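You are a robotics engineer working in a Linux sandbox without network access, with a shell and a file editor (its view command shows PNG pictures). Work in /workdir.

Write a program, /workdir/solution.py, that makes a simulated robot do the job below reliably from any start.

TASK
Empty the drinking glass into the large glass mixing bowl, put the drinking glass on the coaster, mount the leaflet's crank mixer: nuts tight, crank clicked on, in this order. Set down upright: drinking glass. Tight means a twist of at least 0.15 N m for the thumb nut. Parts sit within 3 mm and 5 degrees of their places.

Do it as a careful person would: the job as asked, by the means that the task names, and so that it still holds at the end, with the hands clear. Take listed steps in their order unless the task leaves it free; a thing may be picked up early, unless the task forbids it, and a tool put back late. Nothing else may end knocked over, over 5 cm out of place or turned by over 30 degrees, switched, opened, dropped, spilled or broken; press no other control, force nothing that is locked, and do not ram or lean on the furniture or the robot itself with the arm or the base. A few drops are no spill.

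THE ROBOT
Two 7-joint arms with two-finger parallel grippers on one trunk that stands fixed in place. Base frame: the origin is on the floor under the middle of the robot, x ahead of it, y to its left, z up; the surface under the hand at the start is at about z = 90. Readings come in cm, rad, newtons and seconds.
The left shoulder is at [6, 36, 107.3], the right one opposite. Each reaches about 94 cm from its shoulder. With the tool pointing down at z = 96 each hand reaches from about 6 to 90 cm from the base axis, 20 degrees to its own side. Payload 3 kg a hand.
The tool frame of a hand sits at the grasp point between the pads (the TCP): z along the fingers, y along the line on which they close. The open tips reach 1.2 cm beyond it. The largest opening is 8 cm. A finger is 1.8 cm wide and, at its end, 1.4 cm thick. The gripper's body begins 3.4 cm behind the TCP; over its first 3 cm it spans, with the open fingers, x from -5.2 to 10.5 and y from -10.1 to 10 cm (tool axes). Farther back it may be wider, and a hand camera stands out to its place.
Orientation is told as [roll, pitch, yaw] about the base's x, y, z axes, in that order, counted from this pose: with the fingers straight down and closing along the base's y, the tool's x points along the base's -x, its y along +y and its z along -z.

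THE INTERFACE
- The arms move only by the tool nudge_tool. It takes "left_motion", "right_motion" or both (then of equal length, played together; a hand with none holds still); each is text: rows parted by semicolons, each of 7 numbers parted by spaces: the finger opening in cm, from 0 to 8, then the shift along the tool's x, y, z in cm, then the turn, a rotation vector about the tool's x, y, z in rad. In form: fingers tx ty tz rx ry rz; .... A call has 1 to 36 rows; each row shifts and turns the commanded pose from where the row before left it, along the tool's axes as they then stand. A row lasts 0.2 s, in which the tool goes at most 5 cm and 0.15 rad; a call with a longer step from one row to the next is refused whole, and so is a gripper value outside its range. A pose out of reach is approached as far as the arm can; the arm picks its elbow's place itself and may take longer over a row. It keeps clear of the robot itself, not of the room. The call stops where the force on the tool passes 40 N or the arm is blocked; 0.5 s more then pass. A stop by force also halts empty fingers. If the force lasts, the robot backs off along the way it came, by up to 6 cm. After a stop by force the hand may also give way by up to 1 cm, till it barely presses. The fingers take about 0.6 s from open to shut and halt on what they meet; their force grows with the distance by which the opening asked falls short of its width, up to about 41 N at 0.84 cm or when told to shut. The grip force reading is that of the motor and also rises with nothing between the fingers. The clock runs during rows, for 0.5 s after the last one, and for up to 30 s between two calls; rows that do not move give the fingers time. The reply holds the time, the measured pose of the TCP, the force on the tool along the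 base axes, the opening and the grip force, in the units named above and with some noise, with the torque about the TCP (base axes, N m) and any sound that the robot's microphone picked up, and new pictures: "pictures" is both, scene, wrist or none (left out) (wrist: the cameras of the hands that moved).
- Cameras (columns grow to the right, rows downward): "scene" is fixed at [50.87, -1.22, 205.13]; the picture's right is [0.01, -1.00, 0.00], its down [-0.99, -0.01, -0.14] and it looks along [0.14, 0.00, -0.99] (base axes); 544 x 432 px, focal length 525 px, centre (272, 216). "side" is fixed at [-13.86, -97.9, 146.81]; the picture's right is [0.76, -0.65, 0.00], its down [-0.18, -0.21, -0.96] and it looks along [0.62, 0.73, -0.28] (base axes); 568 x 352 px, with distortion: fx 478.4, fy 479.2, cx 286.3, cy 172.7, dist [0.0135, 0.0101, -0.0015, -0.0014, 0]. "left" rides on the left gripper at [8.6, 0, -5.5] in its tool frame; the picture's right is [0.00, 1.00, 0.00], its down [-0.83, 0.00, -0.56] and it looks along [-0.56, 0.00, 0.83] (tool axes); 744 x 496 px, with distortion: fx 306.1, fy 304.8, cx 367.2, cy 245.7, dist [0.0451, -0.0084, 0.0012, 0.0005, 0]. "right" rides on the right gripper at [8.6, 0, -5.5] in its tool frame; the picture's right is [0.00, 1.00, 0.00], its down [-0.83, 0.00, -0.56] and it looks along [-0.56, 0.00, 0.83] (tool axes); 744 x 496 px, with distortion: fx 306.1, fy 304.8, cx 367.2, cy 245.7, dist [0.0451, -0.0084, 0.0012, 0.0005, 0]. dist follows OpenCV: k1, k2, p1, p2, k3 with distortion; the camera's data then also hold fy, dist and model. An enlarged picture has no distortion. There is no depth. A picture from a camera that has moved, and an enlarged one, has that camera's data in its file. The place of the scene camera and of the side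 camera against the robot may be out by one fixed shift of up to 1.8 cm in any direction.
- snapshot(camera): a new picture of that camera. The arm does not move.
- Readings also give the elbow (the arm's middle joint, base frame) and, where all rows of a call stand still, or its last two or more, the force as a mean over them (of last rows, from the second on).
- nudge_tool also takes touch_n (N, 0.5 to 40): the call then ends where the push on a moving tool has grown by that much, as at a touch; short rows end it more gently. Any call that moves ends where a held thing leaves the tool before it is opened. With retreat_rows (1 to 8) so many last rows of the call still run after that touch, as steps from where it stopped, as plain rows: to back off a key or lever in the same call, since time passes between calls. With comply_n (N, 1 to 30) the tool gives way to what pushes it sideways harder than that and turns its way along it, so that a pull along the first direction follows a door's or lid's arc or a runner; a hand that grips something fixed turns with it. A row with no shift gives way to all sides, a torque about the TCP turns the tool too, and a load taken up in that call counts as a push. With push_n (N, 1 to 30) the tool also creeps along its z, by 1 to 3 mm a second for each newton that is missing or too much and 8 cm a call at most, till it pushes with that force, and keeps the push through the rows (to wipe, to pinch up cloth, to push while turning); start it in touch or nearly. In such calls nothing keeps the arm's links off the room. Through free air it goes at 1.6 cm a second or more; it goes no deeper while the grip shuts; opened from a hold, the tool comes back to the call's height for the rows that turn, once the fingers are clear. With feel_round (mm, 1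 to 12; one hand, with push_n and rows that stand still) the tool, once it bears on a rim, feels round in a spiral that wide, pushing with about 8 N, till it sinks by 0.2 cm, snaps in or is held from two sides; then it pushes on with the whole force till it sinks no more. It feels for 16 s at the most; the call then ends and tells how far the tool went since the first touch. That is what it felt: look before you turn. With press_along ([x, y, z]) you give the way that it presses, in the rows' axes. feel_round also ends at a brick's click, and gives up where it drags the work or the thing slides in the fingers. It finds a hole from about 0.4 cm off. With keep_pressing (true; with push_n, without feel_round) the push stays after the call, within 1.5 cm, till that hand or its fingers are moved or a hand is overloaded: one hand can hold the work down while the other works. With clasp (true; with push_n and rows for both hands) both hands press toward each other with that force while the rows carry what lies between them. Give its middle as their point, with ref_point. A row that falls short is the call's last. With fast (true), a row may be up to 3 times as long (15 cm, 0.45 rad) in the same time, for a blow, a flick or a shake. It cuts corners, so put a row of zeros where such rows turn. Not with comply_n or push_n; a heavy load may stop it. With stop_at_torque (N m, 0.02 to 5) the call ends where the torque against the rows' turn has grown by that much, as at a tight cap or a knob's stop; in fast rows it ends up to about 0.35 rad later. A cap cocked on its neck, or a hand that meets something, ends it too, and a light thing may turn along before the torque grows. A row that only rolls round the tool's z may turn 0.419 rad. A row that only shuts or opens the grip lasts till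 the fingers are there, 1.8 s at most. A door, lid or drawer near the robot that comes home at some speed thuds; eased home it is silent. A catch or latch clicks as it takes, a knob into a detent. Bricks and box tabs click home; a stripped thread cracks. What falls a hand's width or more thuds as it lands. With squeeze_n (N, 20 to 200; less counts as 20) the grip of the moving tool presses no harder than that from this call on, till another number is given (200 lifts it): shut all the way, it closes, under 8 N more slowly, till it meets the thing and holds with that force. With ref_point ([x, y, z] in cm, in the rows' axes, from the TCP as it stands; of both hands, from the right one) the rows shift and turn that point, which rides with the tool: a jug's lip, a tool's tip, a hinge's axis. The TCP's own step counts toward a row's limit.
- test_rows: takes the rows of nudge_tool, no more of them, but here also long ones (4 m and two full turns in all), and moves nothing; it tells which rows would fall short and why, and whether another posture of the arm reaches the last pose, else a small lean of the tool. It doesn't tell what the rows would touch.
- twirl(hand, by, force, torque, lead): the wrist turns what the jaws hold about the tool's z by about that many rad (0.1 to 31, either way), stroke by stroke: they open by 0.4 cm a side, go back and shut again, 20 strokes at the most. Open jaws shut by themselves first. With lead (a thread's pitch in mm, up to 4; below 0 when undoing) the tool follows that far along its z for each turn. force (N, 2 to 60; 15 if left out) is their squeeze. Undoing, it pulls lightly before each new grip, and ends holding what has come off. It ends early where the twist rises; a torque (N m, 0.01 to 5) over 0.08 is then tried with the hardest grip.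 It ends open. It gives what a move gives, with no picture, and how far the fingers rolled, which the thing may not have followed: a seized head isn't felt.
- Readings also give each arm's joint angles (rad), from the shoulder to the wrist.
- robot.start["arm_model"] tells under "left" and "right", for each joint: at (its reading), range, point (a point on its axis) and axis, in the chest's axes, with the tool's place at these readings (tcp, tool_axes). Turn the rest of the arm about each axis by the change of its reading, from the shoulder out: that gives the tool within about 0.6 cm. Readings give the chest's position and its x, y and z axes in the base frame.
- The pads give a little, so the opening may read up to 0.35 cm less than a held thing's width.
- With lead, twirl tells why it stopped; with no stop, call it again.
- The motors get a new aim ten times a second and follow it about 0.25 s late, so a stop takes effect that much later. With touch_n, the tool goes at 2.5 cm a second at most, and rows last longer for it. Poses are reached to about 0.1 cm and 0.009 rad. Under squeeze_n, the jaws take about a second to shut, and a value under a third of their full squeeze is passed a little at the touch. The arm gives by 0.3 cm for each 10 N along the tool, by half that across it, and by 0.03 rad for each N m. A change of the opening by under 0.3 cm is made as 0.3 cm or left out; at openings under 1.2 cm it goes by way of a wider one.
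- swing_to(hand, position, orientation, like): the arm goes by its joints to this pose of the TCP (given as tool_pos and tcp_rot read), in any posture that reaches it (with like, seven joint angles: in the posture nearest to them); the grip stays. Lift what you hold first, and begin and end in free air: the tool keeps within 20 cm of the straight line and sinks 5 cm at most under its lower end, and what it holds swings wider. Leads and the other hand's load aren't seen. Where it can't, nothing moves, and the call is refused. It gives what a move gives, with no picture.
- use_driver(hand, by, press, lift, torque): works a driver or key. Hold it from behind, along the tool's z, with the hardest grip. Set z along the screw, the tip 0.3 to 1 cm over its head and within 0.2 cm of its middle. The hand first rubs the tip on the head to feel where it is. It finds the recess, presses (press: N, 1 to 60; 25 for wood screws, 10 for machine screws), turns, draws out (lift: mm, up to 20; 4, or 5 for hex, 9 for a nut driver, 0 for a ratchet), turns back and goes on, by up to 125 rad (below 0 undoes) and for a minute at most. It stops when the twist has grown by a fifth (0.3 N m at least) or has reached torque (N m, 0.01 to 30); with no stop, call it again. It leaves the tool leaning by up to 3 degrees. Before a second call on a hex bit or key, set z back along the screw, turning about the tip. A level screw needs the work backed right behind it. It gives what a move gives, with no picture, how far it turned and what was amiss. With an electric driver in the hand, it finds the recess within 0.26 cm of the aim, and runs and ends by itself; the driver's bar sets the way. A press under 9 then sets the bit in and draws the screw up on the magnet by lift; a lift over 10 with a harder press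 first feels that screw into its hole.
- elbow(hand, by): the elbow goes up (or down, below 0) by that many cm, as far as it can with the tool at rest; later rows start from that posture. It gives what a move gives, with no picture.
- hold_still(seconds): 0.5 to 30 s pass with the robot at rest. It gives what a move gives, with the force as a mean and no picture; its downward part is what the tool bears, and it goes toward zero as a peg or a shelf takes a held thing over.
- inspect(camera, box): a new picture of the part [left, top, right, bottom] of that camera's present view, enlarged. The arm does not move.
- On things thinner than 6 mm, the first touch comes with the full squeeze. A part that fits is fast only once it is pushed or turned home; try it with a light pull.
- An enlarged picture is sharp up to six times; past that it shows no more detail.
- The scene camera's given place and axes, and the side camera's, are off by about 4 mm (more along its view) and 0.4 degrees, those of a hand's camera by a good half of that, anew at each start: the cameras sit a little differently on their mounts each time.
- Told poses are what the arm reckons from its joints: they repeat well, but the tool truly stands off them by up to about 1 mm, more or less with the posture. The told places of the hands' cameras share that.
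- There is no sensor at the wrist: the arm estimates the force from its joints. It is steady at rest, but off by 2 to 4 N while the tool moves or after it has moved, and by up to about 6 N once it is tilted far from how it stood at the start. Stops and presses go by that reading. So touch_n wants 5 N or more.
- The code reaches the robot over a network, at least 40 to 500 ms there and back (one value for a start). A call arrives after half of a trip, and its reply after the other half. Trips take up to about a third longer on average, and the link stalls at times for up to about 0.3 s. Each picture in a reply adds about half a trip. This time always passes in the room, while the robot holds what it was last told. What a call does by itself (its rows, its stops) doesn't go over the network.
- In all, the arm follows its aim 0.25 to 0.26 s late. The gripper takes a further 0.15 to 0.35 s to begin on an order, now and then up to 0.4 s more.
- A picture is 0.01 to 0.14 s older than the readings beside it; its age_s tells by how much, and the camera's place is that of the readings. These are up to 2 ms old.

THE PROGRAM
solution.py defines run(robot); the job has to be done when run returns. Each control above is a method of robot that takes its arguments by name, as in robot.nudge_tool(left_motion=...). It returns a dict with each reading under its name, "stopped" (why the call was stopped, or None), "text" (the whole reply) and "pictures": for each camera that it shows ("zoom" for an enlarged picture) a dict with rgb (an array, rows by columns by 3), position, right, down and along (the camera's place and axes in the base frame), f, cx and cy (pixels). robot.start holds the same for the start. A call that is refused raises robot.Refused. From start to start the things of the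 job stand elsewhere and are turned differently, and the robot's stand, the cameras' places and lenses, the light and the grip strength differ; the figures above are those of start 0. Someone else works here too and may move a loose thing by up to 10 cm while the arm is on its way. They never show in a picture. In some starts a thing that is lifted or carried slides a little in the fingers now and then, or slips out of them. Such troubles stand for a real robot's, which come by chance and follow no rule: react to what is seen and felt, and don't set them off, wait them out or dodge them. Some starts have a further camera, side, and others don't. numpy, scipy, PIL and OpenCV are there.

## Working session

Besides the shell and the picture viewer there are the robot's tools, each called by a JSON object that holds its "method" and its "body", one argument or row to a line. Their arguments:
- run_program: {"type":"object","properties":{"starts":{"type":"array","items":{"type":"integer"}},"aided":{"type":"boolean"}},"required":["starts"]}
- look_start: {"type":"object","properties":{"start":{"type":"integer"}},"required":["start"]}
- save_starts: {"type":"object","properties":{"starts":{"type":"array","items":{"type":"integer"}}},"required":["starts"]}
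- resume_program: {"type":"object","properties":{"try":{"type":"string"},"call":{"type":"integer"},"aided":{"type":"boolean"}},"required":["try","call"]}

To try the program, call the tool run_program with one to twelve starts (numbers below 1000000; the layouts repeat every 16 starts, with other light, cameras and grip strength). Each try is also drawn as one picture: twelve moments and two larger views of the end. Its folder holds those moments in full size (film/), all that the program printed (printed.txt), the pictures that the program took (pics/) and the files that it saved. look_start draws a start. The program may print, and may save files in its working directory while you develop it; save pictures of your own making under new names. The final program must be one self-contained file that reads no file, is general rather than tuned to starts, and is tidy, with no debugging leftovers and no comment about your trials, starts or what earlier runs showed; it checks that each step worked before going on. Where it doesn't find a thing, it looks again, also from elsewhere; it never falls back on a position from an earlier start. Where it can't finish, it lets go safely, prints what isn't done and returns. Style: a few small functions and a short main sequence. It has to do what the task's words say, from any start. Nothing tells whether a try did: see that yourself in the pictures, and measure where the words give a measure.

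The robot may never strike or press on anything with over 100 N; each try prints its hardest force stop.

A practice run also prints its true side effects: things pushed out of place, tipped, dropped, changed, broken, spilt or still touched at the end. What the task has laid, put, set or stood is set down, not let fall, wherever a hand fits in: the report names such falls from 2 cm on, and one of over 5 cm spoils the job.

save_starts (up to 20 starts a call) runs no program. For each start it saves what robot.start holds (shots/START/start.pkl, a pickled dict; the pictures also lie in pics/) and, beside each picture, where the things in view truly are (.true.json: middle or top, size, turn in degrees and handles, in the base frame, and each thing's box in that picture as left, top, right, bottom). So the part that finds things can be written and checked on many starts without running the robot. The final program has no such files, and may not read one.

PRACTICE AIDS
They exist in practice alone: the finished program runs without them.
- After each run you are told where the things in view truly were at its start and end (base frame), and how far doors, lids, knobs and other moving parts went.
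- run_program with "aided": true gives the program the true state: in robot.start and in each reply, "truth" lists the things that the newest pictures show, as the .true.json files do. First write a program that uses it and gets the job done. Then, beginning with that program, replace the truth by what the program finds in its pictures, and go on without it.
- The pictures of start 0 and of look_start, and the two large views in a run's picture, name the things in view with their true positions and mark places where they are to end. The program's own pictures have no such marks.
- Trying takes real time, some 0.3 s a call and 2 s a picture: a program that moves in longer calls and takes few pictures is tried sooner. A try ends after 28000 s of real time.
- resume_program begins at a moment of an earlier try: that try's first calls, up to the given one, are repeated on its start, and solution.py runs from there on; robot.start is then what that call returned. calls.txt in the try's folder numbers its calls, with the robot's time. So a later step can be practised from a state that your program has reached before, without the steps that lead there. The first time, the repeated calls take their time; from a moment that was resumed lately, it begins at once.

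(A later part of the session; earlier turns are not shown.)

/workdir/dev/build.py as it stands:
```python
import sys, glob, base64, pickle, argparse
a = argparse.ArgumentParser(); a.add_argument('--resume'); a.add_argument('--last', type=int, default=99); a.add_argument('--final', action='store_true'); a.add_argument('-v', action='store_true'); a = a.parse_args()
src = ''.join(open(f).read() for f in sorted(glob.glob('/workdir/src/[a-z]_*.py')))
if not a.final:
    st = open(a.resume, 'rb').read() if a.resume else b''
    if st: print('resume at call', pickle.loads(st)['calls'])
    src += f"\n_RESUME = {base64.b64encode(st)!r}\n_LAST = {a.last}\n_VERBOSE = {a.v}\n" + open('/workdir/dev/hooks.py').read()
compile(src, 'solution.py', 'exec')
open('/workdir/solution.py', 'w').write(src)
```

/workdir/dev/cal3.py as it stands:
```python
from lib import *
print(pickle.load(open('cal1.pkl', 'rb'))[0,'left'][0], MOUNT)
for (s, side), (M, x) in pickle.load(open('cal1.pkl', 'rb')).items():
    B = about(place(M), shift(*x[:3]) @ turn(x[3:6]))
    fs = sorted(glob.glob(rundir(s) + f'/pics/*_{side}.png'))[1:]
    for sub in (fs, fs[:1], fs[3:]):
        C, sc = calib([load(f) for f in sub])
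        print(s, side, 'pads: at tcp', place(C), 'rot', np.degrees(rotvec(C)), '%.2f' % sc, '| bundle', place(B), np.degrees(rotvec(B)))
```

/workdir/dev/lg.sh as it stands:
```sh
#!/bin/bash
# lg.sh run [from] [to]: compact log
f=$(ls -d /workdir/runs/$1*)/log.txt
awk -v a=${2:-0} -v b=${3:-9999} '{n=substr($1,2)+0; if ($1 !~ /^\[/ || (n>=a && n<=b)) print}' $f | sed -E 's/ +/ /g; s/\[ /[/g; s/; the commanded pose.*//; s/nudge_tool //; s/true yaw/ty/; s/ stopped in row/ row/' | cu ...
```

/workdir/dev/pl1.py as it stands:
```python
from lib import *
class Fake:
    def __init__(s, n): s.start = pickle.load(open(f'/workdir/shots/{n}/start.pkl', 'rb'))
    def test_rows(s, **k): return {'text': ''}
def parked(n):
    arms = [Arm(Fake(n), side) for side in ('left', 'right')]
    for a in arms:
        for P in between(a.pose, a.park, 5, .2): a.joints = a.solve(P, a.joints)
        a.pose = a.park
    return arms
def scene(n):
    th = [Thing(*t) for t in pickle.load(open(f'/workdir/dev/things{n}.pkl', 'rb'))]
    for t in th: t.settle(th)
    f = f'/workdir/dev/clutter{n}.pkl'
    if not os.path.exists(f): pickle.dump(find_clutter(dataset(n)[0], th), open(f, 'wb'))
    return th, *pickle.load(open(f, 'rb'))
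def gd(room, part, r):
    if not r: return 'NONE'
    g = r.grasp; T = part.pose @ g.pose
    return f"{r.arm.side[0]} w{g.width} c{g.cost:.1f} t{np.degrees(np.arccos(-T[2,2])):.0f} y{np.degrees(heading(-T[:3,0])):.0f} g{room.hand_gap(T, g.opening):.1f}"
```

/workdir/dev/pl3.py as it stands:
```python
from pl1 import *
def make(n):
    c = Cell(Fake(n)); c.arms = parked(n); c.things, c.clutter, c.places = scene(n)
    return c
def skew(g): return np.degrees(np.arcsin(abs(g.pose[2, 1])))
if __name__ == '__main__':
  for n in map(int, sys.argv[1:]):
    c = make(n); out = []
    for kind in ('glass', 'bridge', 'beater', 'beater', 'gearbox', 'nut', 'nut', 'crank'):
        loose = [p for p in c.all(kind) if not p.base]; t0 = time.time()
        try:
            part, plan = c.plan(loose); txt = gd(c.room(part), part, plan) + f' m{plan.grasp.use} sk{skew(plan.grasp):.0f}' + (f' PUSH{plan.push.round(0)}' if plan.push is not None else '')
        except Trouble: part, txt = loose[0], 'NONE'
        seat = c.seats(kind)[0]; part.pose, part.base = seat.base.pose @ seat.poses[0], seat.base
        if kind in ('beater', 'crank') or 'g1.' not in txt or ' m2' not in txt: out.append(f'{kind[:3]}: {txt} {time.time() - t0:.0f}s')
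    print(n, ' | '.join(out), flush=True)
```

```bash
cd /workdir/dev; sed -i 's/\bMOUNT\b/CAM/g' lib.py cal3.py; export OMP_NUM_THREADS=1; (python pl3.py 0 1 2 3 4 5 6 7 > o1.txt 2>&1 &); timeout 560 python pl3.py 8 9 10 11 12 13 14 15 > o2.txt 2>&1; cat o1.txt o2.txt
```

```text
0 bri: l w4.8 c0.2 t20 y0 g0.6 m2 sk0 0s | bea: l w1.4 c0.4 t42 y130 g0.8 m2 sk0 1s | bea: l w1.4 c0.5 t26 y159 g0.6 m1 sk0 2s | cra: r w2.35 c0.1 t16 y19 g1.5 m1 sk0 0s
1 bea: l w3.7 c0.1 t3 y-89 g1.5 m1 sk0 0s | bea: l w2.7 c0.8 t17 y-121 g1.0 m1 sk9 1s | cra: r w2.2 c0.0 t0 y93 g1.5 m2 sk0 0s
2 bea: l w1.4 c0.0 t0 y0 g1.5 m2 sk0 0s | bea: l w1.8 c0.9 t28 y-88 g1.5 m1 sk76 1s | cra: r w2.35 c0.1 t15 y-80 g1.5 m1 sk0 0s
3 bri: l w4.8 c0.6 t0 y-0 g0.3 m2 sk0 0s | bea: l w0.5 c0.4 t13 y-55 g1.5 m1 sk0 1s | bea: r w1.8 c0.7 t7 y-160 g1.1 m1 sk90 1s | cra: r w2.35 c0.1 t8 y16 g1.5 m1 sk0 13s
4 bri: l w4.8 c0.6 t0 y-0 g0.3 m2 sk0 0s | bea: l w1.4 c0.0 t1 y14 g1.5 m2 sk0 0s | bea: l w1.4 c0.0 t3 y31 g1.5 m2 sk0 0s | cra: r w2.35 c0.1 t14 y-34 g1.5 m1 sk0 0s
5 bea: r w1.4 c0.4 t46 y-85 g1.5 m2 sk0 0s | bea: l w1.8 c0.7 t49 y113 g1.3 m1 sk90 1s | cra: r w1.9 c0.4 t16 y-91 g1.5 m1 sk90 11s
6 bea: l w1.4 c0.0 t1 y1 g1.5 m2 sk0 0s | bea: l w2.7 c0.6 t1 y5 g1.5 m1 sk0 1s | cra: r w2.35 c0.0 t17 y29 g1.5 m1 sk0 1s
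8 bea: l w1.4 c0.0 t1 y-0 g1.5 m2 sk0 0s | bea: l w3.7 c0.4 t42 y118 g1.2 m1 sk20 1s | cra: r w2.35 c0.0 t14 y-91 g1.0 m1 sk0 2s
9 bea: l w1.4 c0.0 t9 y-46 g1.5 m2 sk0 0s | bea: l w3.7 c0.5 t10 y10 g1.4 m1 sk10 0s | cra: r w2.2 c0.0 t0 y87 g1.5 m2 sk0 0s
10 bea: l w1.8 c0.8 t35 y75 g1.5 m1 sk83 1s | bea: NONE 11s | cra: r w2.35 c0.0 t8 y25 g1.5 m1 sk0 5s
11 bri: l w4.8 c0.6 t0 y0 g0.3 m2 sk0 0s | bea: l w1.4 c0.0 t0 y2 g1.5 m2 sk0 0s | bea: l w0.5 c0.4 t12 y-78 g1.5 m1 sk0 0s | cra: r w2.35 c0.0 t0 y-26 g1.5 m1 sk0 8s
12 bri: l w4.8 c0.6 t0 y-0 g0.3 m2 sk0 0s | bea: l w1.4 c0.0 t1 y-0 g1.5 m2 sk0 0s | bea: l w1.4 c0.0 t1 y15 g1.5 m2 sk0 0s | cra: r w2.35 c0.0 t15 y-97 g1.5 m1 sk0 1s
13 bea: l w1.4 c0.7 t20 y-152 g1.2 m2 sk0 1s | bea: l w3.7 c0.4 t45 y91 g0.6 m1 sk20 5s | cra: r w2.2 c0.0 t0 y90 g1.5 m2 sk0 0s
14 bea: l w1.4 c0.0 t1 y0 g1.5 m2 sk0 0s | bea: l w1.4 c0.0 t1 y-0 g1.5 m2 sk0 0s | cra: r w2.35 c0.0 t2 y-74 g1.5 m1 sk0 4s
15 bea: l w1.4 c0.7 t22 y51 g1.5 m2 sk0 0s | bea: l w2.7 c0.6 t5 y-46 g1.0 m1 sk0 0s | cra: r w2.2 c0.0 t0 y-85 g1.5 m2 sk0 0s
```

```bash
cd /workdir/dev; sleep 30; cat o1.txt | tail -2; cd ..; python dev/build.py
```

```text
6 bea: l w1.4 c0.0 t1 y1 g1.5 m2 sk0 0s | bea: l w2.7 c0.6 t1 y5 g1.5 m1 sk0 1s | cra: r w2.35 c0.0 t17 y29 g1.5 m1 sk0 1s
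7 bea: l w1.4 c0.0 t1 y-0 g1.5 m2 sk0 0s | bea: NONE 9s | cra: r w2.2 c0.0 t0 y-81 g1.5 m2 sk0 0s
```

{"method": "run_program", "body": {
  "starts": [9,2,0,5],
  "aided": true
}}

```text
start 9: the program ran to its end; ended at 1477 s after 982 calls; force stops 1, the hardest at 46 N; side effects: none; picture: runs/019_start9/film.png
truly, at the start (base frame, cm): drinking glass middle [65.9, -14.3, 95.4], turned -91.0 degrees; large glass mixing bowl middle [65.0, 5.0, 95.2], turned -90.0 degrees; coaster top [69.6, -28.5, 90.5], turned -101.0 degrees; mixer bridge middle [59.0, 36.5, 93.3], turned 0.0 degrees; beater middle [68.0, 27.8, 97.1], turned 123.0 degrees; beater middle [77.7, 29.6, 92.1], turned 110.0 degrees; gearbox middle [52.4, 23.3, 93.1], turned 180.0 degrees; thumb nut middle [48.6, -15.2, 91.6], turned -94.0 degrees; thumb nut middle [43.9, -37.1, 90.8], turned -169.0 degrees; crank middle [54.8, -19.2, 93.1], turned -94.0 degrees; mixer board middle [62.5, 31.0, 95.6], turned -90.0 degrees
truly, at the end (base frame, cm): drinking glass middle [69.6, -28.1, 96.0], turned 73.0 degrees; large glass mixing bowl middle [61.9, 5.1, 95.2], turned -53.0 degrees; coaster top [69.6, -28.4, 90.5], turned -101.0 degrees; mixer bridge middle [61.5, 4.8, 101.6], turned -53.0 degrees; beater middle [62.8, 3.0, 97.5], turned 162.0 degrees; beater middle [60.3, 6.6, 97.5], turned 10.0 degrees; gearbox middle [61.6, 4.6, 104.3], turned -54.0 degrees; thumb nut middle [48.6, -15.2, 91.6], turned -94.0 degrees; thumb nut middle [56.6, 11.3, 103.6], turned 21.0 degrees; crank middle [54.8, -19.2, 93.1], turned -94.0 degrees; crank board middle [51.8, -18.9, 90.8], turned -94.0 degrees; coaster middle [69.6, -28.4, 90.3], turned -101.0 degrees; mixer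 leaflet middle [92.0, 8.0, 103.3], turned -90.0 degrees; mixer board middle [62.5, 31.0, 95.6], turned -90.0 degrees; glass flour bowl middle [59.0, -41.5, 94.5], turned -70.0 degrees; balloon whisk middle [62.8, 47.5, 92.2], turned 4.0 degrees
truly, parts that move: kitchen scale tare button slides from 0 (shut) to 2 (open) mm: -0 at the start, -0 to -0 on the way, -0 at the end
the fingers have no good hold on the beater
the beater is not where it was
the beater had to be pushed free
the way to the beater is blocked
the beater had to be pushed free
the nut does not go home
the nut does not go home
the left arm fell short: out of reach
the left arm fell short: out of reach
the gearbox is not where it was
the gearbox is not where it was
the gearbox is not where it was
the gearbox is not where it was
Not done: tighten a nut; put a nut on; tighten a nut; centre the mixer; click the crank on
things.index(t)
                                          ~~~~~~~~~~~~~~~~~^^^
ValueError: <<run_path>.Thing object at 0x7f5c52871950> is not in list

start 2: the program ran to its end; ended at 1287 s after 855 calls; force stops 0; side effects: none; picture: runs/019_start2/film.png
truly, at the start (base frame, cm): drinking glass middle [70.6, -22.9, 95.4], turned -80.0 degrees; large glass mixing bowl middle [70.0, -5.0, 95.2], turned -90.0 degrees; coaster top [74.6, -36.8, 90.5], turned -96.0 degrees; mixer bridge middle [63.9, 26.4, 93.3], turned 0.0 degrees; beater middle [73.8, 14.7, 97.4], turned -90.0 degrees; beater middle [82.2, 21.3, 92.0], turned 79.0 degrees; gearbox middle [58.7, 13.3, 93.1], turned -169.0 degrees; thumb nut middle [53.7, -26.0, 91.6], turned -90.0 degrees; thumb nut middle [53.7, -33.0, 91.6], turned -90.0 degrees; crank middle [61.9, -34.0,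 91.8], turned -170.0 degrees; glass flour bowl middle [64.0, -51.5, 94.5], turned -70.0 degrees; crank board middle [57.2, -29.5, 90.8], turned -90.0 degrees; coaster middle [74.6, -36.8, 90.3], turned -96.0 degrees
truly, at the end (base frame, cm): drinking glass middle [74.7, -36.8, 96.0], turned 89.0 degrees; large glass mixing bowl middle [70.5, -4.8, 95.2], turned -90.0 degrees; mixer bridge middle [71.1, -4.8, 101.6], turned 91.0 degrees; beater middle [71.1, -2.6, 97.5], turned -88.0 degrees; gearbox middle [71.1, -4.7, 104.3], turned -88.0 degrees; thumb nut middle [70.9, 3.4, 103.2], turned -112.0 degrees; thumb nut middle [53.7, -33.0, 91.6], turned -90.0 degrees; crank middle [61.9, -34.0, 91.8], turned -170.0 degrees; mixer board middle [67.4, 20.9, 95.6], turned -90.0 degrees; crank board middle [57.2, -29.5, 90.8], turned -90.0 degrees; coaster middle [74.6, -36.8, 90.3], turned -96.0 degrees; mixer leaflet middle [96.8, -2.2, 103.3], turned -90.0 degrees; balloon whisk middle [67.8, 37.5, 92.2], turned 4.0 degrees; glass flour bowl middle [64.0, -51.5, 94.5], turned -70.0 degrees; glass potato bowl middle [93.5, -48.0, 94.5], turned -40.0 degrees
truly, parts that move: kitchen scale tare button slides from 0 (shut) to 2 (open) mm: -0 at the start, -0 to -0 on the way, -0 at the end
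the way to the beater is blocked
the left arm fell short: out of reach
the left arm fell short: out of reach
the left arm fell short: out of reach
the left arm fell short: out of reach
the left arm fell short: out of reach
things.index(t)
                                          ~~~~~~~~~~~~~~~~~^^^
ValueError: <<run_path>.Thing object at 0x7ff0a8669950> is not in list

start 0: the program ran to its end; ended at 2324 s after 1370 calls; force stops 0; side effects: none; picture: runs/019_start0/film.png
truly, at the start (base frame, cm): drinking glass middle [75.4, -22.1, 95.4], turned -91.0 degrees; large glass mixing bowl middle [75.0, -5.0, 95.2], turned -90.0 degrees; coaster top [82.5, -35.5, 90.5], turned -105.0 degrees; mixer bridge middle [69.0, 26.5, 93.3], turned 0.0 degrees; beater middle [74.0, 8.8, 92.0], turned 107.0 degrees; beater middle [88.8, 24.3, 92.0], turned -138.0 degrees; gearbox middle [60.6, 17.1, 93.1], turned 169.0 degrees; thumb nut middle [59.1, -25.4, 91.6], turned -87.0 degrees; thumb nut middle [61.1, -30.3, 91.6], turned 165.0 degrees; crank middle [66.2, -25.8, 92.0], turned -70.0 degrees; glass flour bowl middle [69.0, -51.5, 94.5], turned -70.0 degrees; crank board middle [62.8, -28.7, 90.8], turned -87.0 degrees
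truly, at the end (base frame, cm): drinking glass middle [82.7, -35.6, 96.0], turned 88.0 degrees; large glass mixing bowl middle [75.1, -5.0, 95.2], turned -90.0 degrees; mixer bridge middle [75.6, -5.0, 101.6], turned -90.0 degrees; beater middle [75.7, -2.7, 97.5], turned -14.0 degrees; beater middle [75.6, -7.3, 97.5], turned 133.0 degrees; gearbox middle [75.6, -5.1, 104.3], turned 90.0 degrees; thumb nut middle [75.6, 3.2, 103.2], turned 116.0 degrees; thumb nut middle [75.6, -13.2, 103.2], turned 146.0 degrees; crank middle [66.2, -25.8, 92.0], turned -70.0 degrees; crank board middle [62.8, -28.7, 90.8], turned -87.0 degrees; mixer board middle [72.5, 21.0, 95.6], turned -90.0 degrees; coaster middle [82.5, -35.6, 90.3], turned -105.0 degrees; mixer leaflet middle [106.0, -3.1, 103.3], turned -94.0 degrees; balloon whisk middle [72.8, 38.1, 92.2], turned 7.0 degrees; glass flour bowl middle [69.0, -51.5, 94.5], turned -70.0 degrees; glass potato bowl middle [98.5, -48.0, 94.5], turned -40.0 degrees
truly, parts that move: kitchen scale tare button slides from 0 (shut) to 2 (open) mm: -0 at the start, -0 to -0 on the way, -0 at the end
the beater is not where it was
the beater is not where it was
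the gearbox does not go home
the gearbox does not go home
the gearbox does not go home
the gearbox does not go home
the left arm fell short: out of reach
the left arm fell short: out of reach
the left arm fell short: out of reach
the left arm fell short: out of reach
the left arm fell short: out of reach
things.index(t)
                                          ~~~~~~~~~~~~~~~~~^^^
ValueError: <<run_path>.Thing object at 0x7ffbe5871950> is not in list

start 5: the program ran to its end; ended at 1818 s after 1191 calls; force stops 0; side effects: mx crank is still touched; picture: runs/019_start5/film.png
truly, at the start (base frame, cm): drinking glass middle [82.2, -15.8, 95.4], turned -154.0 degrees; large glass mixing bowl middle [53.2, -0.8, 95.2], turned 0.0 degrees; coaster top [79.8, -32.4, 90.5], turned -120.0 degrees; mixer bridge middle [64.0, 31.5, 93.3], turned 0.0 degrees; beater middle [77.8, 9.0, 91.7], turned 12.0 degrees; beater middle [82.6, 23.3, 92.2], turned 107.0 degrees; gearbox middle [60.9, 21.0, 93.1], turned 0.0 degrees; thumb nut middle [53.4, -19.6, 91.6], turned -92.0 degrees; thumb nut middle [53.1, -26.6, 91.6], turned -92.0 degrees; crank middle [59.0, -20.7, 92.0], turned 88.0 degrees
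truly, at the end (base frame, cm): drinking glass middle [79.9, -32.4, 96.0], turned 12.0 degrees; large glass mixing bowl middle [52.4, -2.6, 95.2], turned -17.0 degrees; coaster top [79.9, -32.4, 90.5], turned -120.0 degrees; mixer bridge middle [52.9, -0.1, 104.0], turned 90.0 degrees; beater middle [52.6, 2.0, 99.9], turned 95.0 degrees; beater middle [52.7, -2.4, 99.9], turned -74.0 degrees; gearbox middle [53.0, 0.0, 106.6], turned -90.0 degrees; thumb nut middle [53.1, -8.3, 105.6], turned -126.0 degrees; thumb nut middle [53.0, 8.1, 105.7], turned -2.0 degrees; crank middle [53.3, 2.8, 110.0], turned 91.0 degrees; crank board middle [56.8, -23.2, 90.8], turned -93.0 degrees; mixer board middle [67.5, 26.0, 95.6], turned -90.0 degrees; kitchen scale tare button middle [54.4, 62.5, 91.9], slid to -0.0 (shut 0.0, open 0.2); balloon whisk middle [67.8, 42.5, 92.2], turned 4.0 degrees
truly, parts that move: kitchen scale tare button slides from 0 (shut) to 2 (open) mm: -0 at the start, -0 to -0 on the way, -0 at the end
the beater is not where it was
the nut does not get tight
the nut does not get tight
the nut does not get tight
the nut is not where it was
the way to the crank is blocked
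the right arm fell short: out of reach
the gearbox is not where it was
the gearbox is not where it was
the gearbox is not where it was
the gearbox is not where it was
Not done: click the crank on
things.index(t)
                                          ~~~~~~~~~~~~~~~~~^^^
ValueError: <<run_path>.Thing object at 0x7efc65384c50> is not in list
```

```bash
cd /workdir; W=190 dev/lg.sh 019_start0 | grep -E 'step|TROUBLE|PRINT|survey|planned|SETDOWN'; echo; W=190 dev/lg.sh 019_start5 | grep -E 'step|TROUBLE|PRINT|planned|SETDOWN'
```

```text
[0] ==== step 0 pour clock 0 real 0
[28] survey side bowl:0.73@[69. -52.] bowl:0.40@[75. -5.] leaflet:0.55@[106. -3.] mixer board:0.56@[72. 21.] crank board:0.56@[63. -29.] bridge:0.64@[69. 26.] gearbox:0.62@[61. 17.] coaster:
[31] planned in 0 s
[48] ==== step 1 mount glass clock 125.5 real 212
[60] ==== step 2 mount bridge clock 144.3 real 253
[68] planned in 0 s
[91] ==== step 3 mount beater clock 204.0 real 293
[94] planned in 2 s
[125] ==== step 4 mount beater clock 268.2 real 386
[129] planned in 4 s
[138] TROUBLE in measure the beater is not where it was [0.25]
[138] PRINT the beater is not where it was
[171] survey side bowl:0.73@[69. -52.] bowl:0.40@[75. -5.] leaflet:0.55@[106. -3.] mixer board:0.56@[72. 21.] crank board:0.56@[63. -29.] bridge:0.64@[75. -5.] gearbox:0.62@[61. 17.] coaster
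[175] planned in 3 s
[178] TROUBLE in measure the beater is not where it was [0.23]
[178] PRINT the beater is not where it was
[208] survey side bowl:0.73@[69. -52.] bowl:0.40@[75. -5.] leaflet:0.55@[106. -3.] mixer board:0.56@[72. 21.] bridge:0.64@[75. -5.] gearbox:0.62@[61. 17.] coaster:0.62@[83. -36.] glass:0.57@
[212] planned in 2 s
[241] planned in 0 s
[271] ==== step 5 mount gearbox clock 554.2 real 998
[274] planned in 0 s
[337] TROUBLE in put the gearbox does not go home [0.56, 0.56, 0.57]
[337] PRINT the gearbox does not go home
[366] survey side bowl:0.73@[69. -52.] bowl:0.40@[75. -5.] leaflet:0.55@[106. -3.] mixer board:0.56@[72. 21.] bridge:0.64@[75. -5.] gearbox:0.62@[34. 45.] coaster:0.62@[83. -36.] glass:0.57@
[420] TROUBLE in put the gearbox does not go home [0.57, 0.57, 0.57]
[420] PRINT the gearbox does not go home
[448] survey side bowl:0.73@[69. -52.] bowl:0.40@[75. -5.] leaflet:0.55@[106. -3.] mixer board:0.56@[72. 21.] bridge:0.64@[75. -5.] gearbox:0.62@[35. 45.] coaster:0.62@[83. -36.] glass:0.57@
[502] TROUBLE in put the gearbox does not go home [0.57, 0.58, 0.57]
[502] PRINT the gearbox does not go home
[530] survey side bowl:0.73@[69. -52.] bowl:0.40@[75. -5.] leaflet:0.55@[106. -3.] mixer board:0.56@[72. 21.] bridge:0.64@[75. -5.] gearbox:0.62@[35. 45.] coaster:0.62@[83. -36.] glass:0.57@
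[584] TROUBLE in put the gearbox does not go home [0.49, 0.57, 0.57]
[584] PRINT the gearbox does not go home
[612] survey side bowl:0.73@[69. -52.] bowl:0.40@[75. -5.] leaflet:0.55@[106. -3.] mixer board:0.56@[72. 21.] bridge:0.64@[75. -5.] gearbox:0.62@[35. 45.] coaster:0.62@[83. -36.] glass:0.57@
[632] planned in 0 s
[657] ==== step 6 mount nut clock 1135.3 real 2128
[660] planned in 0 s
[699] ==== step 7 screw clock 1203.5 real 2267
[769] ==== step 8 mount nut clock 1357.2 real 2644
[774] planned in 1 s
[799] ==== step 9 screw clock 1417.0 real 2777
[876] TROUBLE in go the left arm fell short: out of reach []
[876] PRINT the left arm fell short: out of reach
[908] survey side bowl:0.73@[69. -52.] leaflet:0.55@[106. -3.] mixer board:0.56@[72. 21.] bridge:0.64@[75. -5.] gearbox:0.62@[75. -5.] coaster:0.62@[83. -36.] glass:0.57@[83. -36.] nut:0.77@
[985] TROUBLE in go the left arm fell short: out of reach []
[985] PRINT the left arm fell short: out of reach
[1015] survey side bowl:0.73@[69. -52.] leaflet:0.55@[106. -3.] mixer board:0.56@[72. 21.] bridge:0.64@[75. -5.] gearbox:0.62@[75. -5.] coaster:0.62@[83. -36.] glass:0.57@[83. -36.] nut:0.77
[1092] TROUBLE in go the left arm fell short: out of reach []
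[1092] PRINT the left arm fell short: out of reach
[1122] survey side bowl:0.73@[69. -52.] leaflet:0.55@[106. -3.] mixer board:0.56@[72. 21.] bridge:0.64@[75. -5.] gearbox:0.62@[75. -5.] coaster:0.62@[83. -36.] glass:0.57@[83. -36.] nut:0.77
[1199] TROUBLE in go the left arm fell short: out of reach []
[1199] PRINT the left arm fell short: out of reach
[1231] survey side bowl:0.73@[69. -52.] leaflet:0.55@[106. -3.] mixer board:0.56@[72. 21.] bridge:0.64@[75. -5.] gearbox:0.62@[75. -5.] coaster:0.62@[83. -36.] glass:0.57@[83. -36.] nut:0.77
[1308] TROUBLE in go the left arm fell short: out of reach []
[1308] PRINT the left arm fell short: out of reach
[1338] survey side bowl:0.73@[69. -52.] leaflet:0.55@[106. -3.] mixer board:0.56@[72. 21.] bridge:0.64@[75. -5.] gearbox:0.62@[75. -5.] coaster:0.62@[83. -36.] glass:0.57@[83. -36.] nut:0.77
 if not attempt(cell, *step):
 _dump(cell, k); log('==== step', k, step.__name__, *details, 'clock', _S['clock'], 'real %.0f' % (time.time() - _S['t0']))
 st = dict(step=k, calls=_S['calls'], things=[{**t.__dict__, 'shape': None, 'base': ix(t.base)} for t in cell.things],

[0] ==== step 0 pour clock 0 real 0
[31] planned in 0 s
[48] ==== step 1 mount glass clock 111.6 real 205
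[60] ==== step 2 mount bridge clock 128.4 real 241
[67] planned in 0 s
[90] ==== step 3 mount beater clock 178.0 real 279
[95] planned in 0 s
[98] TROUBLE in measure the beater is not where it was [0.16]
[98] PRINT the beater is not where it was
[132] planned in 0 s
[161] ==== step 4 mount beater clock 288.4 real 417
[165] planned in 2 s
[192] planned in 0 s
[221] ==== step 5 mount gearbox clock 387.6 real 651
[224] planned in 0 s
[251] ==== step 6 mount nut clock 436.0 real 743
[254] planned in 0 s
[281] ==== step 7 screw clock 479.4 real 818
[361] PRINT the nut does not get tight
[469] PRINT the nut does not get tight
[577] PRINT the nut does not get tight
[619] TROUBLE in measure the nut is not where it was [0.22]
[619] PRINT the nut is not where it was
[690] ==== step 8 mount nut clock 1053.1 real 2067
[697] planned in 1 s
[736] ==== step 9 screw clock 1122.7 real 2232
[806] ==== step 10 centre clock 1262.7 real 2577
[829] ==== step 11 mount crank clock 1303.7 real 2664
[841] planned in 11 s
[881] planned in 7 s
[884] TROUBLE in approach the way to the crank is blocked [0.59]
[884] PRINT the way to the crank is blocked
[927] planned in 12 s
[961] planned in 1 s
[994] planned in 0 s
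[1022] TROUBLE in go the right arm fell short: out of reach [0.59, 0.59, 0.63]
[1022] PRINT the right arm fell short: out of reach
[1056] planned in 0 s
[1075] TROUBLE in measure the gearbox is not where it was [0.08]
[1075] PRINT the gearbox is not where it was
[1113] TROUBLE in measure the gearbox is not where it was [0.22]
[1113] PRINT the gearbox is not where it was
[1153] TROUBLE in measure the gearbox is not where it was [0.2]
[1153] PRINT the gearbox is not where it was
[1191] TROUBLE in measure the gearbox is not where it was [0.18]
[1191] PRINT the gearbox is not where it was
[1191] PRINT Not done: click the crank on
 _dump(cell, k); log('==== step', k, step.__name__, *details, 'clock', _S['clock'], 'real %.0f' % (time.time() - _S['t0']))
 st = dict(step=k, calls=_S['calls'], things=[{**t.__dict__, 'shape': None, 'base': ix(t.base)} for t in cell.things],
```

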